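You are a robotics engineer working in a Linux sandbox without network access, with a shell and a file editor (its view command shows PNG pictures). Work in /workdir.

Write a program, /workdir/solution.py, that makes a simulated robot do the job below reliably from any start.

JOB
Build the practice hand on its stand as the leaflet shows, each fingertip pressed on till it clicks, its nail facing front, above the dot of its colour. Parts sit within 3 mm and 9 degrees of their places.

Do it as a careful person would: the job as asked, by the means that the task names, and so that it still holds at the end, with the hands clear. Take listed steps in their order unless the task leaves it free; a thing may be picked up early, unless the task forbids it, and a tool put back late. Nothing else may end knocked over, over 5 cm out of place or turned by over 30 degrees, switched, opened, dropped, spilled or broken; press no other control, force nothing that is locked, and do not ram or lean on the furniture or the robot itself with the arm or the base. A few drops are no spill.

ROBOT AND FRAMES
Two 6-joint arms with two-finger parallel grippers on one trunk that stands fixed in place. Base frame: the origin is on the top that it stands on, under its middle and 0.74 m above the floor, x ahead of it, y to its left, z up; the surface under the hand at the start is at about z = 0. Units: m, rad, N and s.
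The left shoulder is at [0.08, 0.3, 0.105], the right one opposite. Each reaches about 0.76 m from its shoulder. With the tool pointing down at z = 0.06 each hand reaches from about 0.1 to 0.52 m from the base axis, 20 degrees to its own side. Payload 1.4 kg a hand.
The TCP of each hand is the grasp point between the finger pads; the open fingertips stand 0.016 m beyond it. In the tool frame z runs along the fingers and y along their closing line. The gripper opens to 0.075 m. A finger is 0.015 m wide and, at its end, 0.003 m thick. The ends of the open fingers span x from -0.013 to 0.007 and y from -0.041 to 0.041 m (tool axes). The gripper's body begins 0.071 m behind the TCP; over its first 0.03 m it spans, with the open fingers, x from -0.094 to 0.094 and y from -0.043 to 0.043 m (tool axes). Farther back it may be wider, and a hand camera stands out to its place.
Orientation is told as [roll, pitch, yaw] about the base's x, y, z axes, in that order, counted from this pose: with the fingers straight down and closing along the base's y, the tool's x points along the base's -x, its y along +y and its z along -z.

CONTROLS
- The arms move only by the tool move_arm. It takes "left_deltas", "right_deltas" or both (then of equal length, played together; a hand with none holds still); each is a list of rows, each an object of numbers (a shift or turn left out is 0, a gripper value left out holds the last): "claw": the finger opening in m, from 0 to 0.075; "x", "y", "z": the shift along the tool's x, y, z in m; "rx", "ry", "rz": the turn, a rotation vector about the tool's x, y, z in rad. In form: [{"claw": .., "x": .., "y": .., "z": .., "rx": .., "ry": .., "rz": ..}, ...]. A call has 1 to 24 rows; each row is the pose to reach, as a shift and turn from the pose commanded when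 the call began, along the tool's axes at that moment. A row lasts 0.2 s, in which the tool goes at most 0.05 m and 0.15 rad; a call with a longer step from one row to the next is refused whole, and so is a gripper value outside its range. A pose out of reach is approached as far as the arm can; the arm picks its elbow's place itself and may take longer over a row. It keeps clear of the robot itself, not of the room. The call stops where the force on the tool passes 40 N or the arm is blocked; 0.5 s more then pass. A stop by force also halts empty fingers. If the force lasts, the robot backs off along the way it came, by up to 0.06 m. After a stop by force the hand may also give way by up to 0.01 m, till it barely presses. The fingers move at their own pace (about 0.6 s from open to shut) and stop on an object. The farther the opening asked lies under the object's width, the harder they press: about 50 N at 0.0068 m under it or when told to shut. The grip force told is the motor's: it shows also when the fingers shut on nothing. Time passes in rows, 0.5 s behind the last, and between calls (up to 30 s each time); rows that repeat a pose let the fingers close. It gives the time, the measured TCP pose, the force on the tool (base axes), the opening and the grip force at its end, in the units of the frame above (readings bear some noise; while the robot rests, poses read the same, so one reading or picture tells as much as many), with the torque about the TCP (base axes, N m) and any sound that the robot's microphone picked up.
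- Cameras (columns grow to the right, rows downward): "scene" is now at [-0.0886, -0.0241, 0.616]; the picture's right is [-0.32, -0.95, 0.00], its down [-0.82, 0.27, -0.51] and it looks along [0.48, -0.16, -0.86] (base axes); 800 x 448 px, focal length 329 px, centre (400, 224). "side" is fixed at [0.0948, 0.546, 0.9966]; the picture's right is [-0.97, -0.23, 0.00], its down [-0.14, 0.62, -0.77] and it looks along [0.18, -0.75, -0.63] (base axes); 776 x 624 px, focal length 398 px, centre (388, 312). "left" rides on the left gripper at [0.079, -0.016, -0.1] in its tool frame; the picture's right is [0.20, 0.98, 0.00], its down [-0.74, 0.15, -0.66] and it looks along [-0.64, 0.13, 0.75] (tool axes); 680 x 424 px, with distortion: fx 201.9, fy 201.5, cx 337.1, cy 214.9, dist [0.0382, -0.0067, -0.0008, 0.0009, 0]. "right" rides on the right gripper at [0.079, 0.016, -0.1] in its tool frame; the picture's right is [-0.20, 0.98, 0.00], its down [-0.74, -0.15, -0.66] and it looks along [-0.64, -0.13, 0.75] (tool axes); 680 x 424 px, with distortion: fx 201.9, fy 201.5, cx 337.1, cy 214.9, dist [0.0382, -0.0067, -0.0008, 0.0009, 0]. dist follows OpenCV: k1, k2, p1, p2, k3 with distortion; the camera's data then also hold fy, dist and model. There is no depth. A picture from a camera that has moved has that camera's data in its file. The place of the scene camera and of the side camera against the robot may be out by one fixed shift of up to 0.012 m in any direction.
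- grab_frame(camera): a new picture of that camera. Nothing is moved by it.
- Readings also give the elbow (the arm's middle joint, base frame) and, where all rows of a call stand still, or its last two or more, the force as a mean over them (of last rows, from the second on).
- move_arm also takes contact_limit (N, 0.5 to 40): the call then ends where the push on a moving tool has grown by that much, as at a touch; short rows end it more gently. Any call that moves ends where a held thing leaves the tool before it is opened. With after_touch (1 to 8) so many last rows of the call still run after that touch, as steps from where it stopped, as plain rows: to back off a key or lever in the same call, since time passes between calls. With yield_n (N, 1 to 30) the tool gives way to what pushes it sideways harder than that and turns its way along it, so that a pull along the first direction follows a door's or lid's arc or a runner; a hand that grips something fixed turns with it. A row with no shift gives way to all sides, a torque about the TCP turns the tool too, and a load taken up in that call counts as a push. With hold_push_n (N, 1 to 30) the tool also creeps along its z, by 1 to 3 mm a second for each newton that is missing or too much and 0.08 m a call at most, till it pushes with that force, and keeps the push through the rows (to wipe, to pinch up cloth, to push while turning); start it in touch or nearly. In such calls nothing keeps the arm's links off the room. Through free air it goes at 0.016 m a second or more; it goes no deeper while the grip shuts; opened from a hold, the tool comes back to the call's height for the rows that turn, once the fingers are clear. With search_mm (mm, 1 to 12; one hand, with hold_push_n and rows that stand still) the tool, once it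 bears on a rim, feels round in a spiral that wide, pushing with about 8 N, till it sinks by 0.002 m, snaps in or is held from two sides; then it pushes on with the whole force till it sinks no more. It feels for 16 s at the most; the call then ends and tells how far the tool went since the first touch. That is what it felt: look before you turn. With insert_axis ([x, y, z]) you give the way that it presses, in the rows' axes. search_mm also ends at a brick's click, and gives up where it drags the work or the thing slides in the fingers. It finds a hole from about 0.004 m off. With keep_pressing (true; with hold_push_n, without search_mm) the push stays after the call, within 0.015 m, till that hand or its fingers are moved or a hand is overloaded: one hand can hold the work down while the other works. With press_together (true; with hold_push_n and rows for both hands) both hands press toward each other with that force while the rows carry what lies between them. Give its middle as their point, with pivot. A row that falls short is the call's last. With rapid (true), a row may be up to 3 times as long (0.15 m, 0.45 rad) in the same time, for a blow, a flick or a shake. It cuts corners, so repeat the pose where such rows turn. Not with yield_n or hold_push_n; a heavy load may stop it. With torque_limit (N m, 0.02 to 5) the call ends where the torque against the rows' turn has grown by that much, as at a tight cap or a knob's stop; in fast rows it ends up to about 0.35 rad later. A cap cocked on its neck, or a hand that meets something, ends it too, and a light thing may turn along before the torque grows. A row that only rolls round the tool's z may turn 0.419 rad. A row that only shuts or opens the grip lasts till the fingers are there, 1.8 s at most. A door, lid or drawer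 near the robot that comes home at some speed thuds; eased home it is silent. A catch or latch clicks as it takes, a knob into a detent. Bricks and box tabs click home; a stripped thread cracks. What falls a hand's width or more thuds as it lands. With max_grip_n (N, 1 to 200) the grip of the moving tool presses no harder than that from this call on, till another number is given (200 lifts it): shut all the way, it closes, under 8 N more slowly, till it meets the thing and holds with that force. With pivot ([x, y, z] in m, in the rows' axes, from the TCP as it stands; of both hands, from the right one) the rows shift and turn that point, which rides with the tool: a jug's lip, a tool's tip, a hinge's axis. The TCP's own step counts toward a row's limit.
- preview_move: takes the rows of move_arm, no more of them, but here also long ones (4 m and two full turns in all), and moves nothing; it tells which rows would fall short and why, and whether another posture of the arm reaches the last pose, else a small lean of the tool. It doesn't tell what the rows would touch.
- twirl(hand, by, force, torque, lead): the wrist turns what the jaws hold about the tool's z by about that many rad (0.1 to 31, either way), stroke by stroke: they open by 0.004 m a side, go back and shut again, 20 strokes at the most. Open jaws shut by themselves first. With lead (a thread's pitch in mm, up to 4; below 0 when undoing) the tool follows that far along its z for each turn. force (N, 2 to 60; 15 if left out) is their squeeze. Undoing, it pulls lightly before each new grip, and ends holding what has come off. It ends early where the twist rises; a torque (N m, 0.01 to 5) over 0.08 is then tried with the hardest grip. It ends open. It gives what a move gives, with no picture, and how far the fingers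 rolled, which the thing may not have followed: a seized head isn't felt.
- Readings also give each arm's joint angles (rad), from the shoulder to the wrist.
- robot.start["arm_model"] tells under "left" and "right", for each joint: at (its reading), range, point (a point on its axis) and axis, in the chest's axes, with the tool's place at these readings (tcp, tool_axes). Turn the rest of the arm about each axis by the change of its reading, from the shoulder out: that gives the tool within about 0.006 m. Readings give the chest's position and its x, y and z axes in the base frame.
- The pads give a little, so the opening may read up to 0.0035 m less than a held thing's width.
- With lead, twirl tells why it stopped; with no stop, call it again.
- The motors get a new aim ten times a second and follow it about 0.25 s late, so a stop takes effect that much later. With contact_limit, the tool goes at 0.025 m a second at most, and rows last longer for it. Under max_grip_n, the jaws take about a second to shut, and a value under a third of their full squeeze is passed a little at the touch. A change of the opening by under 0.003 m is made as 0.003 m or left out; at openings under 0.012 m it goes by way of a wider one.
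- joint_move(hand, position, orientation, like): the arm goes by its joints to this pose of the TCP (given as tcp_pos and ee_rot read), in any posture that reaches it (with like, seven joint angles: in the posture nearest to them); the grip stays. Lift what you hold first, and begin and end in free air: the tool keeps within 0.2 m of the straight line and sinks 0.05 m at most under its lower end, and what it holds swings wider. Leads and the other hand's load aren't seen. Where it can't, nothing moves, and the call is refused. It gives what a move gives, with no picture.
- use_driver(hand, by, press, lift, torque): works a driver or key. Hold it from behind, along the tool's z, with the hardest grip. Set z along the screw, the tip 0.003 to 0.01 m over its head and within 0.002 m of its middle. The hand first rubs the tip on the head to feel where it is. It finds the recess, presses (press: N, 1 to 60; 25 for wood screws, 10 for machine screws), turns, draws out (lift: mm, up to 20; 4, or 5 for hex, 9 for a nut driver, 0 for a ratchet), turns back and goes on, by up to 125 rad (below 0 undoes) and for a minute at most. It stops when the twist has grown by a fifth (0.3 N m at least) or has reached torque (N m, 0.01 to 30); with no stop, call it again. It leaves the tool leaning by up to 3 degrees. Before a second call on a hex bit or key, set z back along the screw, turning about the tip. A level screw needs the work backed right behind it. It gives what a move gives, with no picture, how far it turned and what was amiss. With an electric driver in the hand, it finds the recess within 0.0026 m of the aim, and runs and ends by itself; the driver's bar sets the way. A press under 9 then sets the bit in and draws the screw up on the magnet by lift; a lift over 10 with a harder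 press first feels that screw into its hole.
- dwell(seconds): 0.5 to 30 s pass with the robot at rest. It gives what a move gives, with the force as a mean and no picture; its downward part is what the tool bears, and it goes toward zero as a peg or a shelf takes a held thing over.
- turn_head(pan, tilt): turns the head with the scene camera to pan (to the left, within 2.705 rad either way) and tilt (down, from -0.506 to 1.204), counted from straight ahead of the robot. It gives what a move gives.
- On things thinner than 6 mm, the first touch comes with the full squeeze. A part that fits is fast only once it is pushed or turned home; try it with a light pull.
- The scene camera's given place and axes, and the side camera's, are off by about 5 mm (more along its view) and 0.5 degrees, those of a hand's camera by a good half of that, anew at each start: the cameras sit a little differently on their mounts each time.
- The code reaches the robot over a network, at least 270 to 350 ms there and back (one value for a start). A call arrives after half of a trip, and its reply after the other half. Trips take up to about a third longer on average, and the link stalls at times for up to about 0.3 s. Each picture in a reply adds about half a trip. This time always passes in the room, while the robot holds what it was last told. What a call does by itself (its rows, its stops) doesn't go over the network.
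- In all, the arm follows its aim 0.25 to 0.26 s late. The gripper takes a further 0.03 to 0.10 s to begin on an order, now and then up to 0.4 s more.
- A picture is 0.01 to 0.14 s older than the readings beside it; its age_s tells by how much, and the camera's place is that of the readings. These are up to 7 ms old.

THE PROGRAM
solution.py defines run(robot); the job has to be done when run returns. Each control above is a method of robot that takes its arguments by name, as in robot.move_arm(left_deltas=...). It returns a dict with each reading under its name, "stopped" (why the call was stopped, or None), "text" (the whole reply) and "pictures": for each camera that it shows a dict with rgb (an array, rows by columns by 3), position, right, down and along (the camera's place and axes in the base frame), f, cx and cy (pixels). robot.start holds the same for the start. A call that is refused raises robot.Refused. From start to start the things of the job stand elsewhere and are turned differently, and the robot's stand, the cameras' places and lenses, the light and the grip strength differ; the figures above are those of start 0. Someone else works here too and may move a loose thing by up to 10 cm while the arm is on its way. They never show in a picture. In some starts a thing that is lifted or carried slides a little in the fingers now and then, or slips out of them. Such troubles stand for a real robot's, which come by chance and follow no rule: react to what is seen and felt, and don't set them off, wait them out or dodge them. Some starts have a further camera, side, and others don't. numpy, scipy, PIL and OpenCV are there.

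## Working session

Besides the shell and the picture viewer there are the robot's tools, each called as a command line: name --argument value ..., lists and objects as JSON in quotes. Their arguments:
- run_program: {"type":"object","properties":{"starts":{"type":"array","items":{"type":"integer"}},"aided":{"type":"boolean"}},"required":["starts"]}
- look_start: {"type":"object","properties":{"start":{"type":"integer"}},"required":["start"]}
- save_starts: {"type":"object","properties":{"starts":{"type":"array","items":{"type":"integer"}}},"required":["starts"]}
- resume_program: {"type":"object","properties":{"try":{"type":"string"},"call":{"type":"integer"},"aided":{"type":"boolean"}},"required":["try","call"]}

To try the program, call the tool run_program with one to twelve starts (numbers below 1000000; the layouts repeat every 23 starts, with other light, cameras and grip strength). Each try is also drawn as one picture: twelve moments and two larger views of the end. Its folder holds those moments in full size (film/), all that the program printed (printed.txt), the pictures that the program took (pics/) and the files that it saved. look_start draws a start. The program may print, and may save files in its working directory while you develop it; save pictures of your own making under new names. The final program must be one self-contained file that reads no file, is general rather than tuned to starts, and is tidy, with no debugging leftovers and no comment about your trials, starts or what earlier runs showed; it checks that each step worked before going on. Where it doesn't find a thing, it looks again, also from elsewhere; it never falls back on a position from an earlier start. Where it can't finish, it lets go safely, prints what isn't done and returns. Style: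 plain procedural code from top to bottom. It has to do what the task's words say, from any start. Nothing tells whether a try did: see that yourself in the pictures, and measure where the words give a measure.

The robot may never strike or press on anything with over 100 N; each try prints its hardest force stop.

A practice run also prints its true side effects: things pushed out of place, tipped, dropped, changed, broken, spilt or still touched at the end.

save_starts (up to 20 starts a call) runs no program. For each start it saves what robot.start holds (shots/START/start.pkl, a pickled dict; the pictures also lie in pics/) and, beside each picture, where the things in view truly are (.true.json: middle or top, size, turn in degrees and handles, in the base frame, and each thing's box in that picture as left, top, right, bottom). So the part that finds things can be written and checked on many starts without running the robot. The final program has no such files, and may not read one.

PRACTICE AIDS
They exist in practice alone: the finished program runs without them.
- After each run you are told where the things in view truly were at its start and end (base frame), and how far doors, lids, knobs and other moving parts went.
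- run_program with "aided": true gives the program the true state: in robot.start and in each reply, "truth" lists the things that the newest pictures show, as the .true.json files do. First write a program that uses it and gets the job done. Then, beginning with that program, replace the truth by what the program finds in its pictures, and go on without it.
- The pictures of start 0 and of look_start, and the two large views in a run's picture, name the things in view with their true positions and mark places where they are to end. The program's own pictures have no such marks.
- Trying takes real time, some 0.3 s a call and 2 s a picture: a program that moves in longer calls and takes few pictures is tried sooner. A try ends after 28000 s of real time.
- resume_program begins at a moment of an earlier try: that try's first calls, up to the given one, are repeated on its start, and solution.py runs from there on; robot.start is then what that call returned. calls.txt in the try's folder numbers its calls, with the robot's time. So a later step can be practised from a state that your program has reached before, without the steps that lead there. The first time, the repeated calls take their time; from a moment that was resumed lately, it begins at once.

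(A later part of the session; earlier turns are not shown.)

```bash
cd /workdir && cat src/k_hands.py src/m_run.py
```

```text
# ---------------------------------------------------------------- taking a part and putting it in its place

def in_tool_axes(job, hand, name, spread):
    """Let a held part have moved in the jaws, by a spread given along the tool's axes at the TCP."""
    at, change = job['things'][name]['at'], swing(where(job, hand), where(job, name))
    job['cov'][at, at] += change @ np.diag(spread ** 2) @ change.T


def make_sure(job, hand, name):
    """Look, and make sure that a thing is where it is taken to be, or at least near by."""
    view, root = look(job, hand), name
    while job['things'][root]['seat'] is not None and job['things'][root]['on'] is not None:
        root = job['things'][root]['on']
    spread = doubt(5, 3, 0.05, 0.1) if root in PLATES else doubt(3, 12)
    if support(view, root) < 0.45 and search_near(job, view, root, np.diag(spread)):
        view = look(job, hand)
    require(min(support(view, root), support(view, name) + 0.1) > 0.25, f'the {name} is not where it was')


def check_hold(job, hand, name):
    """Look, and make sure that a part is still in the jaws; find it anew if it has slid in them."""
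    view, arm = look(job, hand), job['arms'][hand]
    require(arm['gap'] > 0.008, f'the {name} has left the jaws')
    spread = swing(where(job, hand), where(job, name)) * np.array([4, 0.1, 4, 10, 120, 10]) * MM
    if support(view, name) < max(0.35, 0.87 * arm['support']) and search_near(job, view, name, spread):
        view = look(job, hand)
    arm['support'] = support(view, name)


def grasp(job, hand, name, grip):
    """Close the jaws on a part."""
    arm, claw = job['arms'][hand], min(grip['width'] + 2 * SLACK, 0.075)

    def tool(back):
        return where(job, name) @ grip['tool'] @ shift(0, 0, -back)

    travel(job, hand, way_out(job, hand, backward(foot_of(job, hand), tool(BACK_OFF)), claw)[-1], claw)
    make_sure(job, hand, name)
    follow(job, hand, straight(job, hand, tool(BACK_OFF), 0.008))
    make_sure(job, hand, name)
    trim(job, hand, np.eye(4), tool(BACK_OFF), np.array([1.5, 0.7, 3, 25, 25, 25]) * MM, 2)
    follow(job, hand, straight(job, hand, tool(0)))
    look(job, hand)
    trim(job, hand, np.eye(4), tool(0), np.array([0.9, 0.6, 1.2, 15, 20, 20]) * MM, 3)
    job['tried'].append((name, grip['tool']))
    send(job, hand, [arm['aim']], claw=0, max_grip_n=7)
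    send(job, hand, [arm['aim']] * 2, claw=0, max_grip_n=200)
    if abs(arm['gap'] - grip['width']) > 0.005:
        back_away(job, hand, claw)
        require(False, f'the jaws did not close on the {name}')
    thing = job['things'][name]
    arm.update(holds=name, clicks=job['clicks'],
               haven=dict(on=thing['on'], seat=thing['pose'], socket=thing['on'] is not None and thing['seat'] is not None, final=False))
    hand_over(job, name, hand)
    in_tool_axes(job, hand, name, np.array([0.4, 1.0, 0.4, 25, 15, 25]) * MM)
    arm['support'] = support(look(job, hand), name)


def lift(job, hand, name):
    follow(job, hand, straight(job, hand, moved(where(job, hand), (peg_length(name) + 0.008) * EZ), 0.003))
    in_tool_axes(job, hand, name, np.array([0.3, 0.3, 0.3, 10, 15, 10]) * MM)
    check_hold(job, hand, name)


def back_away(job, hand, claw):
    """Open the jaws and draw back."""
    arm = job['arms'][hand]
    relax(job, hand)
    send(job, hand, [arm['aim']] * 2, claw=claw)
    follow(job, hand, straight(job, hand, where(job, hand) @ shift(0, 0, -BACK_OFF), 0.005))


def carry_over(job, hand, name, on, seat, height):
    """Bring the held part to this height over a place."""
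    gap = job['arms'][hand]['gap']

    def tool(above):
        return shift(0, 0, above) @ where(job, on) @ seat @ inverse(job['things'][name]['pose'])

    travel(job, hand, way_out(job, hand, backward(foot_of(job, hand), tool(height)), gap)[-1])
    in_tool_axes(job, hand, name, np.array([0.2, 0.1, 0.2, 4, 6, 4]) * MM)
    if on is not None:
        make_sure(job, hand, on)
    check_hold(job, hand, name)
    room = room_for(job, hand, backward(foot_of(job, hand), tool(0)[None]), gripper_balls(hand, gap), surroundings(job, hand))
    require(room > -0.0015, f'there is no room for the gripper as it now holds the {name}')
    follow(job, hand, straight(job, hand, tool(height)))


def height_of(job, name, T):
    """How far a part at pose T is above the table or a plate."""
    points = carry(T, SHAPES[name]['hull'])
    lowest = points[points[:, 2].argmin()]
    return lowest[2] - ground_at(job, lowest)


def set_down(job, hand, name, on, seat):
    """Stand or lay the held part on the table or a holder's top."""
    seat = moved(seat, -height_of(job, name, where(job, on) @ seat) * EZ)
    carry_over(job, hand, name, on, seat, 0.006)
    look(job, hand)
    trim(job, hand, job['things'][name]['pose'], shift(0, 0, 0.003) @ where(job, on) @ seat, np.array([2, 2, 2, 25, 25, 25]) * MM)
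    follow(job, hand, straight(job, hand, shift(0, 0, -height_of(job, name, where(job, name)) - 0.0015) @ where(job, hand), 0.002))


def lead_of(name):
    """The pose of the end with which a part goes on or in, in the part's axes."""
    return shift(0, 0, 0 if name in TIPS else -peg_length(name))


def misfit(job, name, on, seat):
    """How far a part's leading end is from where it ends up, in the seat's axes."""
    return offset(where(job, on) @ seat @ lead_of(name), where(job, name) @ lead_of(name))


def land(job, hand, name, on, seat, aside):
    """Hover over a socket and lower the part into its mouth by the shoulder alone, which leaves the other joints still."""
    depth, foot = peg_length(name), foot_of(job, hand)
    for height in (0.003, 0.002):
        look(job, hand)
        goal = shift(*aside) @ where(job, on) @ seat @ lead_of(name) @ shift(0, 0, depth + height)
        sinking = joint_slopes(foot, joints_of(job, hand), goal)[:, 1]
        sinking = sinking / -sinking[2]
        riding = job['things'][name]['pose'] @ lead_of(name)
        trim(job, hand, riding, nudged(goal, -(height + 0.001) * sinking * [1, 1, 0, 1, 1, 1]), np.array([0.35, 0.35, 1.0, 12, 12, 20]) * MM)
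    q, now = joints_of(job, hand), misfit(job, name, on, seat)
    require(norm(now[3:5]) < 4 * DEG and job['arms'][hand]['gap'] > 0.008, f'the {name} is not held upright over its place')
    turn_by = (now[2] - depth + 0.004) / -joint_slopes(foot, q, goal)[2, 1]
    follow(job, hand, [q + np.eye(6)[1] * turn_by * share for share in (0.5, 1)])


def slant_for(name):
    """A plumb push on a tip beside the wrist would tip the hand over: the share of it to add towards the wrist."""
    return -0.26 * (name == 'red tip')


def push(job, hand, name, on, seat, steps):
    """Push a held part along its seat's axis: each step is a height, a downward force, two sideways forces and a twist."""
    end, slant = where(job, on) @ seat @ lead_of(name), slant_for(name) * (on in FINGERS)
    bear(job, hand, job['things'][name]['pose'] @ lead_of(name),
         [(end @ shift(0, 0, height), np.array([x + slant * down, y, -down, 0, 0, twist])) for height, down, x, y, twist in steps])
    return misfit(job, name, on, seat)


def slide_home(job, hand, name, on, seat, enough):
    """Ease a part from the mouth of its socket down towards its seat, wiggling where it catches; gives the height left."""
    now, wiggles = misfit(job, name, on, seat), [1.5, 2.5, 3.5, 5]
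    while now[2] > enough and norm(now[:2]) < 0.004:
        before, low = now[2], max(now[2] - 0.005, -0.002)
        now = push(job, hand, name, on, seat, [((before + low) / 2, 1, 0, 0, 0)] + [(low, 2, 0, 0, 0)] * 2)
        if now[2] > max(enough, before - 0.0012):
            if not wiggles:
                break
            force, low = wiggles.pop(0), now[2] - 0.003
            rounds = np.repeat([0, 180, 90, 270, 45, 225, 135, 315], 2) * DEG
            now = push(job, hand, name, on, seat, [(low, 3, force * np.cos(t), force * np.sin(t), 0.1 * force * np.sin(2 * t + 1)) for t in rounds] + [(low, 3, 0, 0, 0)] * 2)
    return now[2]


def insert(job, hand, name, on, seat):
    """Put the held part into its socket, or a tip over its stud; where it misses, try beside that and turned."""
    depth, enough = peg_length(name), 0.006 if on in FINGERS else 0.0012
    tries = np.mgrid[-3:4, -1:2, -3:4].reshape(3, -1).T
    tries = tries[norm(tries * [1, 2.1, 1.05 if name in FINGERS else 2.3]).argsort()]
    for k, (ahead, across, twist) in enumerate([tries[0], *tries[:15]]):
        if k % 4 == 0:
            carry_over(job, hand, name, on, seat, depth + 0.006)
        turned, closing = seat @ spin(EZ, 6.5 * twist * DEG), where(job, hand)[:3, 1] * [1, 1, 0]
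        land(job, hand, name, on, turned, 0.0014 * ahead * np.cross(EZ, closing) + 0.0011 * across * closing)
        if misfit(job, name, on, turned)[2] < depth - 0.0015 and slide_home(job, hand, name, on, turned, enough) < enough:
            return
        relax(job, hand)
        shake(job, on)
        in_tool_axes(job, hand, name, np.array([0.3, 0.1, 0.3, 5, 15, 5]) * MM)
        follow(job, hand, straight(job, hand, where(job, on) @ turned @ shift(0, 0, depth + 0.005) @ inverse(job['things'][name]['pose'])))
    require(False, f'the {name} does not go in')


def press(job, hand, name):
    """Press a tip on till it clicks, and push back sideways as the hand begins to lean."""
    (on, seat), clicks = SEATS[name], job['arms'][hand]['clicks']
    now, side = misfit(job, name, on, seat), np.zeros(2)
    for force in np.arange(5, 33, 1.5):
        if job['clicks'] == clicks:
            astray = now[:2] + 0.0005 * slant_for(name) * force * EX[:2]
            side = np.clip(side - 250 * astray, -0.25 * force, 0.25 * force)
            now = push(job, hand, name, on, seat, [(now[2] - 0.002, force, *side, 0)] * 3)
    require(job['clicks'] > clicks, f'the {name} does not click')


def let_go(job, hand, name, place):
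    """Leave the held part at its place."""
    arm, on = job['arms'][hand], place['on']
    if place['socket']:
        put(job, name, *(expected_place(job, name) if place['final'] else (on, place['seat'], IN_SOCKET)))
        shake(job, on)
    else:
        hand_over(job, name, on)
        job['things'][name]['pose'] = moved(job['things'][name]['pose'], -height_of(job, name, where(job, name)) * EZ)
        loosen(job, name, doubt(1.5, 4))
    arm['holds'] = None
    back_away(job, hand, arm['gap'] + 0.0008 + 2 * (LEEWAY if place['final'] else SLACK))
    make_sure(job, hand, name)


def put_back(job, hand):
    """Get rid of a part that has not got home: it stays on its stud, or goes back to where it came from."""
    arm = job['arms'][hand]
    name, place = arm['holds'], arm['haven']
    if arm['gap'] > 0.008 and not place['final']:
        attempt(lift, job, hand, name)
        if not (place['socket'] and attempt(insert, job, hand, name, place['on'], place['seat'])):
            place = dict(place, socket=False)
            attempt(set_down, job, hand, name, place['on'], place['seat'])
    if arm['gap'] > 0.008:
        require(place['socket'] or height_of(job, name, where(job, name)) < 0.01, f'the {name} cannot be put down')
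        attempt(let_go, job, hand, name, place)
    else:
        forget(job, name)
        arm['holds'] = None


# ---------------------------------------------------------------- the job

STEPS = (['wrist'], ['palm'], ['thumb', 'little finger', 'ring finger', 'index finger', 'long finger'],
         ['red tip', 'blue tip', 'teal tip', 'pink tip', 'yellow tip'])


def hand_shots(job):
    """Pictures of the hand on its stand, from its front and its back."""
    stand = where(job, 'stand')
    return close_shots(job, carry(stand, 0.14 * EZ), lambda _: [unit(EZ + side * stand[:3, 1]) for side in (-1, 1)], 0.21)


def overview(job):
    """Pictures of the whole table, from a little elsewhere each time."""
    aside, shots = np.eye(6)[0] * 0.15 * np.sin(2.4 * job['surveys']), []
    job['surveys'] += 1
    for hand in HANDS:
        for q in SURVEYS[hand]:
            swing_to(job, hand, q + aside)
            shots.append(take_shot(job, hand))
        swing_to(job, hand, PARKED[hand])
    return shots


def survey(job):
    """Look over the table, keep what is still where it was, and find everything else."""
    shots = overview(job)
    if job['tried'] and job['tried'][-1][0] not in job['placed']:
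        forget(job, job['tried'][-1][0])
    for name in known(job):
        loosen(job, name, doubt(2, 1, 0, 0) if name in PLATES else doubt(0.5, 1))
    if known(job):
        check_things(job, shots, known(job))
    lost = [name for name in PLATES if name not in known(job)]
    if lost:
        find_plates(job, shots, lost)
        require(set(PLATES) <= set(known(job)), 'the leaflet, the stand or a holder is not seen')
    if set(lost) & set(HOLDERS):
        tell_holders(job, shots)
    doubtful, job['room'] = [name for name in SEATS if name in missing(job) or name in job['placed']], []
    for name in missing(job):
        put(job, name, *expected_place(job, name))
    map_clutter(job, shots)
    if doubtful:
        check_things(job, shots + (hand_shots(job) if job['placed'] else []), doubtful)
    strike_off_lost(job)
    find_loose(job, shots)


def strike_off_lost(job):
    for record in (job['placed'], job['done']):
        record.intersection_update(known(job))


def move_part(job, hand, name, grip, place):
    """Take a part and put it at a place; a tip that already sits on its stud is only pressed on."""
    grasp(job, hand, name, grip)
    if name not in job['placed']:
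        lift(job, hand, name)
        (insert if place['socket'] else set_down)(job, hand, name, place['on'], place['seat'])
    if place['final']:
        job['arms'][hand]['haven'] = place
        job['placed'].add(name)
        if name in TIPS:
            press(job, hand, name)
        job['done'].add(name)
    let_go(job, hand, name, place)


def build(job):
    """Do what is left of the leaflet's steps."""
    for step in STEPS:
        for _ in range(5 * len(step)):
            left = [name for name in step if name not in job['done']]
            plans = ((name, plan_moves(job, name)) for name in left if name in known(job))
            name, moves = next((each for each in plans if each[1]), (None, None))
            if moves:
                move_part(job, moves[0][0], name, *moves[0][1:])
            else:
                break
        left = [name for name in step if name not in job['done']]
        require(not left, 'the ' + ', '.join(left) + ' cannot be found or reached')


def clear_hands(job):
    """Empty both hands and park them."""
    for hand in HANDS:
        if job['arms'][hand]['holds']:
            put_back(job, hand)
        if job['surveys']:
            park(job, hand)
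        else:
            take_aim(job, hand)
            rise(job, hand)
            swing_to(job, hand, PARKED[hand])


def work(job):
    """Take up the job from how things stand, and check the finished hand."""
    clear_hands(job)
    survey(job)
    build(job)
    check_things(job, hand_shots(job), list(SEATS))
    strike_off_lost(job)
    require(job['done'].issuperset(SEATS), 'a part is no longer in its place')
    clear_hands(job)


def run(robot):
    job = new_job(robot)
    if any(attempt(work, job) for _ in range(10)):
        print('The practice hand is built.')
    else:
        attempt(clear_hands, job)
        print('Not done: ' + (', '.join(name for name in SEATS if name not in job['done']) or 'parking the arms') + '.')
```

```bash
cd /workdir && cat src/f_track.py
```

```text
# ---------------------------------------------------------------- what is known, and how well

OFFSETS, FOOTING, MOUNTING, DRIFT = (slice(k, k + 6) for k in range(0, 24, 6))
ARM_DOUBT = np.array([12, 6, 10, 25, 28, 36, 6, 3, 2, 3, 3, 0, 2.5, 1.5, 4, 3, 3, 3, 0.8, 0.7, 0.7, 1.5, 1.5, 1.5]) * 0.001
EDGE_BIAS = 0.25
IN_SOCKET = doubt(0.3, 1.5, tilt=0.9, height=0.25)


def new_job(robot):
    job = dict(robot=robot, arms={}, things={}, room=[], clutter=np.zeros((1, 1), np.float32), random=np.random.default_rng(0), clicks=0,
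               placed=set(), done=set(), surveys=0, tried=[])
    for k, hand in enumerate(HANDS):
        job['arms'][hand] = dict(at=slice(24 * k, 24 * k + 24), fix=np.zeros(24), way=np.zeros(6), lag=np.array([-PLAY, PLAY]),
                                 effort=np.zeros(6), aim=None, aim_known=False, last_look=None, tints=[], holds=None, refused=[])
    for k, name in enumerate(SHAPES):
        job['things'][name] = dict(at=slice(48 + 6 * k, 54 + 6 * k), on=None, pose=None)
    job['cov'] = np.diag(np.r_[ARM_DOUBT, ARM_DOUBT, np.zeros(6 * len(SHAPES))] ** 2)
    note(job, robot.start)
    return job


def note(job, reading):
    job['reading'] = reading
    job['clicks'] += any(line.startswith('heard') and ('snap' in line or 'click' in line) for line in reading['text'].split('\n'))
    for hand, arm in job['arms'].items():
        arm['read'] = backward(FOOT[hand], read_tool(reading, hand))
        arm['sag'] = sag(arm['read'], arm['effort'])
        arm['gap'] = reading[hand + '_finger_gap']


def foot_of(job, hand):
    return nudged(FOOT[hand], FOOT_LEAN + job['arms'][hand]['fix'][FOOTING])


def misreading(arm):
    return arm['fix'][OFFSETS] + arm['fix'][DRIFT]


def joints_of(job, hand):
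    """The angles at which the links truly stand."""
    arm = job['arms'][hand]
    return arm['read'] + arm['sag'] - BACKLASH * arm['way'] + misreading(arm)


def mount_of(job, hand):
    return nudged(MOUNT[hand], job['arms'][hand]['fix'][MOUNTING])


def where(job, name):
    """The pose of a thing or a tool in the base frame."""
    if name is None:
        return np.eye(4)
    if name in HANDS:
        return forward(foot_of(job, name), joints_of(job, name))
    return where(job, job['things'][name]['on']) @ job['things'][name]['pose']


def camera_of(job, hand):
    return where(job, hand) @ mount_of(job, hand)


def slopes_of(job, name, T):
    """How pose T, which rides on a thing or a tool, is nudged by each of the unknowns."""
    slopes = np.zeros((6, len(job['cov'])))
    if name in HANDS:
        foot, own = foot_of(job, name), slopes[:, job['arms'][name]['at']]
        own[:, OFFSETS] = own[:, DRIFT] = joint_slopes(foot, joints_of(job, name), T)
        own[:, FOOTING] = swing(foot, T)
    elif name is not None:
        slopes = slopes_of(job, job['things'][name]['on'], T)
        slopes[:, job['things'][name]['at']] = swing(where(job, name), T)
    return slopes


def slopes_in_camera(job, hand, name):
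    T = where(job, name)
    slopes = slopes_of(job, name, T) - slopes_of(job, hand, T)
    slopes[:, job['arms'][hand]['at']][:, MOUNTING] -= swing(camera_of(job, hand), T)
    return slopes


def put(job, name, on, T, spread):
    """Take a thing to be at T on another one (None: in the base frame), whatever was known of it before."""
    thing = job['things'][name]
    thing.update(on=on, pose=T, seat=T, play=spread)
    job['cov'][thing['at']] = job['cov'][:, thing['at']] = 0
    loosen(job, name, spread)


def forget(job, name):
    put(job, name, None, None, np.zeros(6))


def loosen(job, name, spread):
    at = job['things'][name]['at']
    job['cov'][at, at] += np.diag(spread ** 2)


def fade(job, at, kept, spread):
    """Keep only a share of what is known of some unknowns; the rest of their spread comes anew."""
    job['cov'][at] *= kept
    job['cov'][:, at] *= kept
    job['cov'][at, at] += np.diag((1 - kept ** 2) * spread ** 2)


def shake(job, name, kept=0.8):
    """A touch may have moved a part within the play of its socket, and also all that it stands on."""
    while name in SEATS and job['things'][name]['seat'] is not None:
        thing = job['things'][name]
        thing['pose'] = nudged(thing['seat'], kept * offset(thing['seat'], thing['pose']))
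        fade(job, thing['at'], kept, thing['play'])
        name = thing['on']
    if name in PLATES:
        loosen(job, name, doubt(0.3, 0.2, 0, 0))


def hand_over(job, name, on):
    """From now on the thing rides on another one, or on a tool; it stays where it is."""
    thing, T = job['things'][name], where(job, name)
    change = np.eye(len(job['cov']))
    change[thing['at']] = slopes_of(job, name, T) - slopes_of(job, on, T)
    job['cov'] = change @ job['cov'] @ change.T
    thing.update(on=on, pose=inverse(where(job, on)) @ T, seat=None)


def known(job):
    return [name for name, thing in job['things'].items() if thing['pose'] is not None]


def snapshot(job):
    return {hand: job['arms'][hand]['fix'] for hand in HANDS}, {name: job['things'][name]['pose'] for name in known(job)}


def restore(job, saved, change):
    for hand, fix in saved[0].items():
        job['arms'][hand]['fix'] = fix + change[job['arms'][hand]['at']]
    for name, T in saved[1].items():
        job['things'][name]['pose'] = nudged(T, change[job['things'][name]['at']])


def scene_in_camera(job, hand):
    """The known things, then the hand's own gripper, each with its pose in the camera's frame."""
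    tool = inverse(mount_of(job, hand))
    world = tool @ inverse(where(job, hand))
    jaws = [(JAWS[side], tool @ shift(0, side * job['arms'][hand]['gap'] / 2, 0)) for side in (-1, 1)]
    return [(SHAPES[name], world @ where(job, name)) for name in known(job)] + jaws + [(GRIPPER, tool)]


def nearest_steps(line, expected, width):
    """Of each outline point's colour steps the one that suits best near the expected place, and its weight."""
    weight = line['suit'] * np.exp(-0.5 * ((line['steps'] - expected[:, None]) / width) ** 2)
    best = weight.argmax(1)[:, None]
    return np.take_along_axis(line['steps'], best, 1)[:, 0], np.take_along_axis(weight, best, 1)[:, 0]


def trace(view, placed, k, width):
    """The outline of placed shape k with the colour steps found near it; None if too little of it shows."""
    shape, T = placed[k]
    size = shape['radius'] / max(norm(carry(T, shape['centre'])), 0.05) * view['f'][0]
    line = outline(view, placed, k, np.clip(size / 14, 1.2, 5) * (1.5 if width > 2 else 1))
    if len(line['uv']) < 8:
        return None
    line['steps'], line['suit'] = edge_profiles(view, line, int(2 * width + 2))
    line['slopes'] = pixel_slopes(view, T, line)
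    return line


def backing(view, placed, k):
    """How many points of a placed shape's outline a view shows, and how many of them it bears out."""
    line = trace(view, placed, k, 1.2)
    return (0, 0) if line is None else (len(line['uv']), nearest_steps(line, np.zeros(len(line['uv'])), 1.2)[1].sum())


def share_of(counts):
    return counts[..., 1] / (counts[..., 0] + 10)


def fit_round(job, view, slopes, widths, change):
    """One round of matching outlines to a picture: the new change of the unknowns, its gain and the outlines."""
    placed, order = scene_in_camera(job, view['hand']), known(job)
    lines = {name: trace(view, placed, order.index(name), width) for name, width in widths.items()}
    lines = {name: line for name, line in lines.items() if line is not None}
    if not lines:
        return change, 0 * job['cov'], lines
    A = np.vstack([slopes[name] for name in lines])
    spread, better = job['cov'] @ A.T, change
    for _ in range(3):
        firmness, pull = np.zeros((len(A), len(A))), np.zeros(len(A))
        for k, (name, line) in enumerate(lines.items()):
            J, at = line['slopes'], slice(6 * k, 6 * k + 6)
            step, weight = nearest_steps(line, J @ slopes[name] @ (better - change), widths[name])
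            line['weight'], line['support'] = weight, weight.mean()
            weight = weight * ramp(weight.mean(), 0.12, 0.3) / widths[name] ** 2
            unbiased = weight[:, None] * (J - weight @ J / (weight.sum() + EDGE_BIAS ** -2))
            H = unbiased.T @ J
            blur = np.linalg.inv(np.eye(6) + H @ SHAPES[name]['blur'])
            firmness[at, at], pull[at] = blur @ H, blur @ unbiased.T @ step
        gain = spread @ np.linalg.inv(np.eye(len(A)) + firmness @ A @ spread)
        better = gain @ (pull + firmness @ A @ change)
    return better, gain @ firmness @ spread.T, lines


def fit_view(job, view, names=None, tries=1):
    """Correct what is known by the outlines in a picture, and note in the view what support they found."""
    hand, order = view['hand'], known(job)
    placed, slopes, spreads = scene_in_camera(job, hand), {}, {}
    for name in order if names is None else names:
        shape, T = placed[order.index(name)]
        points = carry(T, shape['bulk'][::5])
        if norm(points).min() < 0.6 and (in_picture(view, pixels(view, points)) & (points[:, 2] > 0.02)).any():
            slopes[name] = slopes_in_camera(job, hand, name)
            spread = np.sqrt(np.diag(slopes[name] @ job['cov'] @ slopes[name].T))
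            spreads[name] = norm([spread[:3].max(), spread[3:5].max() * shape['radius'], 0.0008]) / max(norm(points).mean(), 0.08) * view['f'][0]
    saved, results = snapshot(job), []
    rounds = int(np.clip(2.5 + 2 * np.log(max([1, *spreads.values()])), 2, 7))
    for attempt in range(tries):
        change = job['random'].multivariate_normal(np.zeros(len(job['cov'])), job['cov'] * (attempt > 0), method='eigh', check_valid='ignore')
        for k in range(rounds):
            restore(job, saved, change)
            widths = {name: np.clip(1.2 + 1.3 * spread, 0.8, 12) ** (1 - k / (rounds - 1)) * 0.8 ** (k / (rounds - 1)) for name, spread in spreads.items()}
            change, gained, lines = fit_round(job, view, slopes, widths, change)
        results.append((sum(line['weight'].sum() for line in lines.values()), change, gained, lines))
    _, change, gained, lines = max(results, key=lambda result: result[0])
    restore(job, saved, change)
    job['cov'] = job['cov'] - (gained + gained.T) / 2
    view.update(lines=lines, camera=camera_of(job, hand))


def correct(job, slopes, error, noise):
    """Correct what is known by one measurement."""
    gain = job['cov'] @ slopes.T @ np.linalg.inv(slopes @ job['cov'] @ slopes.T + noise)
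    restore(job, snapshot(job), gain @ error)
    gained = gain @ slopes @ job['cov']
    job['cov'] = job['cov'] - (gained + gained.T) / 2


def stance(job, hand):
    return {key: job['arms'][hand][key] for key in ('read', 'sag', 'way', 'gap')}


def take_shot(job, hand):
    """A picture of a hand's camera, taken with the arm at rest, and how the arm stood."""
    for _ in range(3):
        picture = job['robot'].grab_frame(camera=hand)['pictures'][hand]
        if norm(offset(read_tool(job['reading'], hand) @ MOUNT[hand], camera_as_told(picture))[3:]) < 0.006:
            break
        note(job, job['robot'].dwell(seconds=0.5))
    job['arms'][hand]['tints'].append(table_tint(picture))
    return dict(hand=hand, picture=picture, stance=stance(job, hand))


def drift(job):
    """What the readings were last off by holds the less, the farther the arms have gone since."""
    for arm in job['arms'].values():
        kept = np.exp(-0.05 - norm(arm['read'] - arm['last_look']) / 0.4) if arm['last_look'] is not None else 0
        fade(job, slice(arm['at'].start + DRIFT.start, arm['at'].stop), kept, ARM_DOUBT[DRIFT])
        arm.update(fix=np.r_[arm['fix'][:DRIFT.start], kept * arm['fix'][DRIFT]], last_look=arm['read'])


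def view_of(job, shot):
    drift(job)
    hand = shot['hand']
    return dict(prepare(shot['picture'], np.median(job['arms'][hand]['tints'], 0)), hand=hand, shot=shot, camera=camera_of(job, hand))


def revisit(job, shots):
    """Go through earlier pictures, each with its arm as it stood then."""
    now = {hand: stance(job, hand) for hand in HANDS}
    try:
        for shot in shots:
            job['arms'][shot['hand']].update(shot['stance'])
            yield view_of(job, shot)
    finally:
        for hand in HANDS:
            job['arms'][hand].update(now[hand])


def look(job, hand, names=None, tries=1):
    view = view_of(job, take_shot(job, hand))
    fit_view(job, view, names, tries)
    return view


def support(view, name):
    """The share of a thing's outline that a view bore out; 1 if too little of it shows to tell."""
    line = view['lines'].get(name)
    return 1.0 if line is None or len(line['uv']) < 25 else line['weight'].mean()


def try_guesses(job, shots, guesses, spread, colour=None):
    """Fit each guess (name, what it rides on, pose) to the pictures; gives the shares of outline borne out, and the poses."""
    forks = [dict(job, **deepcopy({key: job[key] for key in ('arms', 'things', 'cov')})) for _ in guesses]
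    for fork, guess in zip(forks, guesses):
        put(fork, *guess, spread)
    for _ in range(2):
        counts = np.zeros((len(forks), 2))
        for view in revisit(job, shots):
            for fork, (name, _, _), count in zip(forks, guesses, counts):
                fork['arms'][view['hand']].update(stance(job, view['hand']))
                drift(fork)
                fit_view(fork, view, [name])
                for line in view['lines'].values():
                    weight = line['weight'] if colour is None else line['weight'][line['inner'] == colour]
                    count += len(weight), weight.sum()
    return share_of(counts), [fork['things'][name]['pose'] for fork, (name, _, _) in zip(forks, guesses)]


def find_roll(job, shots, name):
    """A finger is nearly round, so its turn about itself is told by its steel ends alone."""
    thing, angles = job['things'][name], np.arange(-90, 90, 6) * DEG
    shares, _ = try_guesses(job, shots, [(name, thing['on'], thing['pose'] @ spin(EZ, angle)) for angle in angles], doubt(1, 0.2, tilt=2), STEEL)
    shares = ndimage.gaussian_filter1d(shares, 1.2, mode='wrap')
    peak = np.angle(np.exp(2j * angles) @ np.maximum(shares - 0.6 * shares.max() - 0.4 * shares.min(), 0) ** 2) / 2
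    thing['pose'] = thing['pose'] @ spin(EZ, peak)


def search_near(job, view, name, spread):
    """See whether a picture bears a thing out clearly better a little way from where it is taken to be."""
    thing, weight = job['things'][name], view['lines'][name]['weight']
    nudges = job['random'].normal(size=(16, 6)) @ spread.T * (np.arange(16) > 0)[:, None]
    reach = 0.4 * norm(spread)
    shares, poses = try_guesses(job, [view['shot']], [(name, thing['on'], nudged(thing['pose'], d)) for d in nudges], reach)
    if shares.max() > 1.15 * share_of(np.array([len(weight), weight.sum()])) + 0.05:
        thing['pose'] = poses[shares.argmax()]
        loosen(job, name, reach / 2)
        return True
    return False
```

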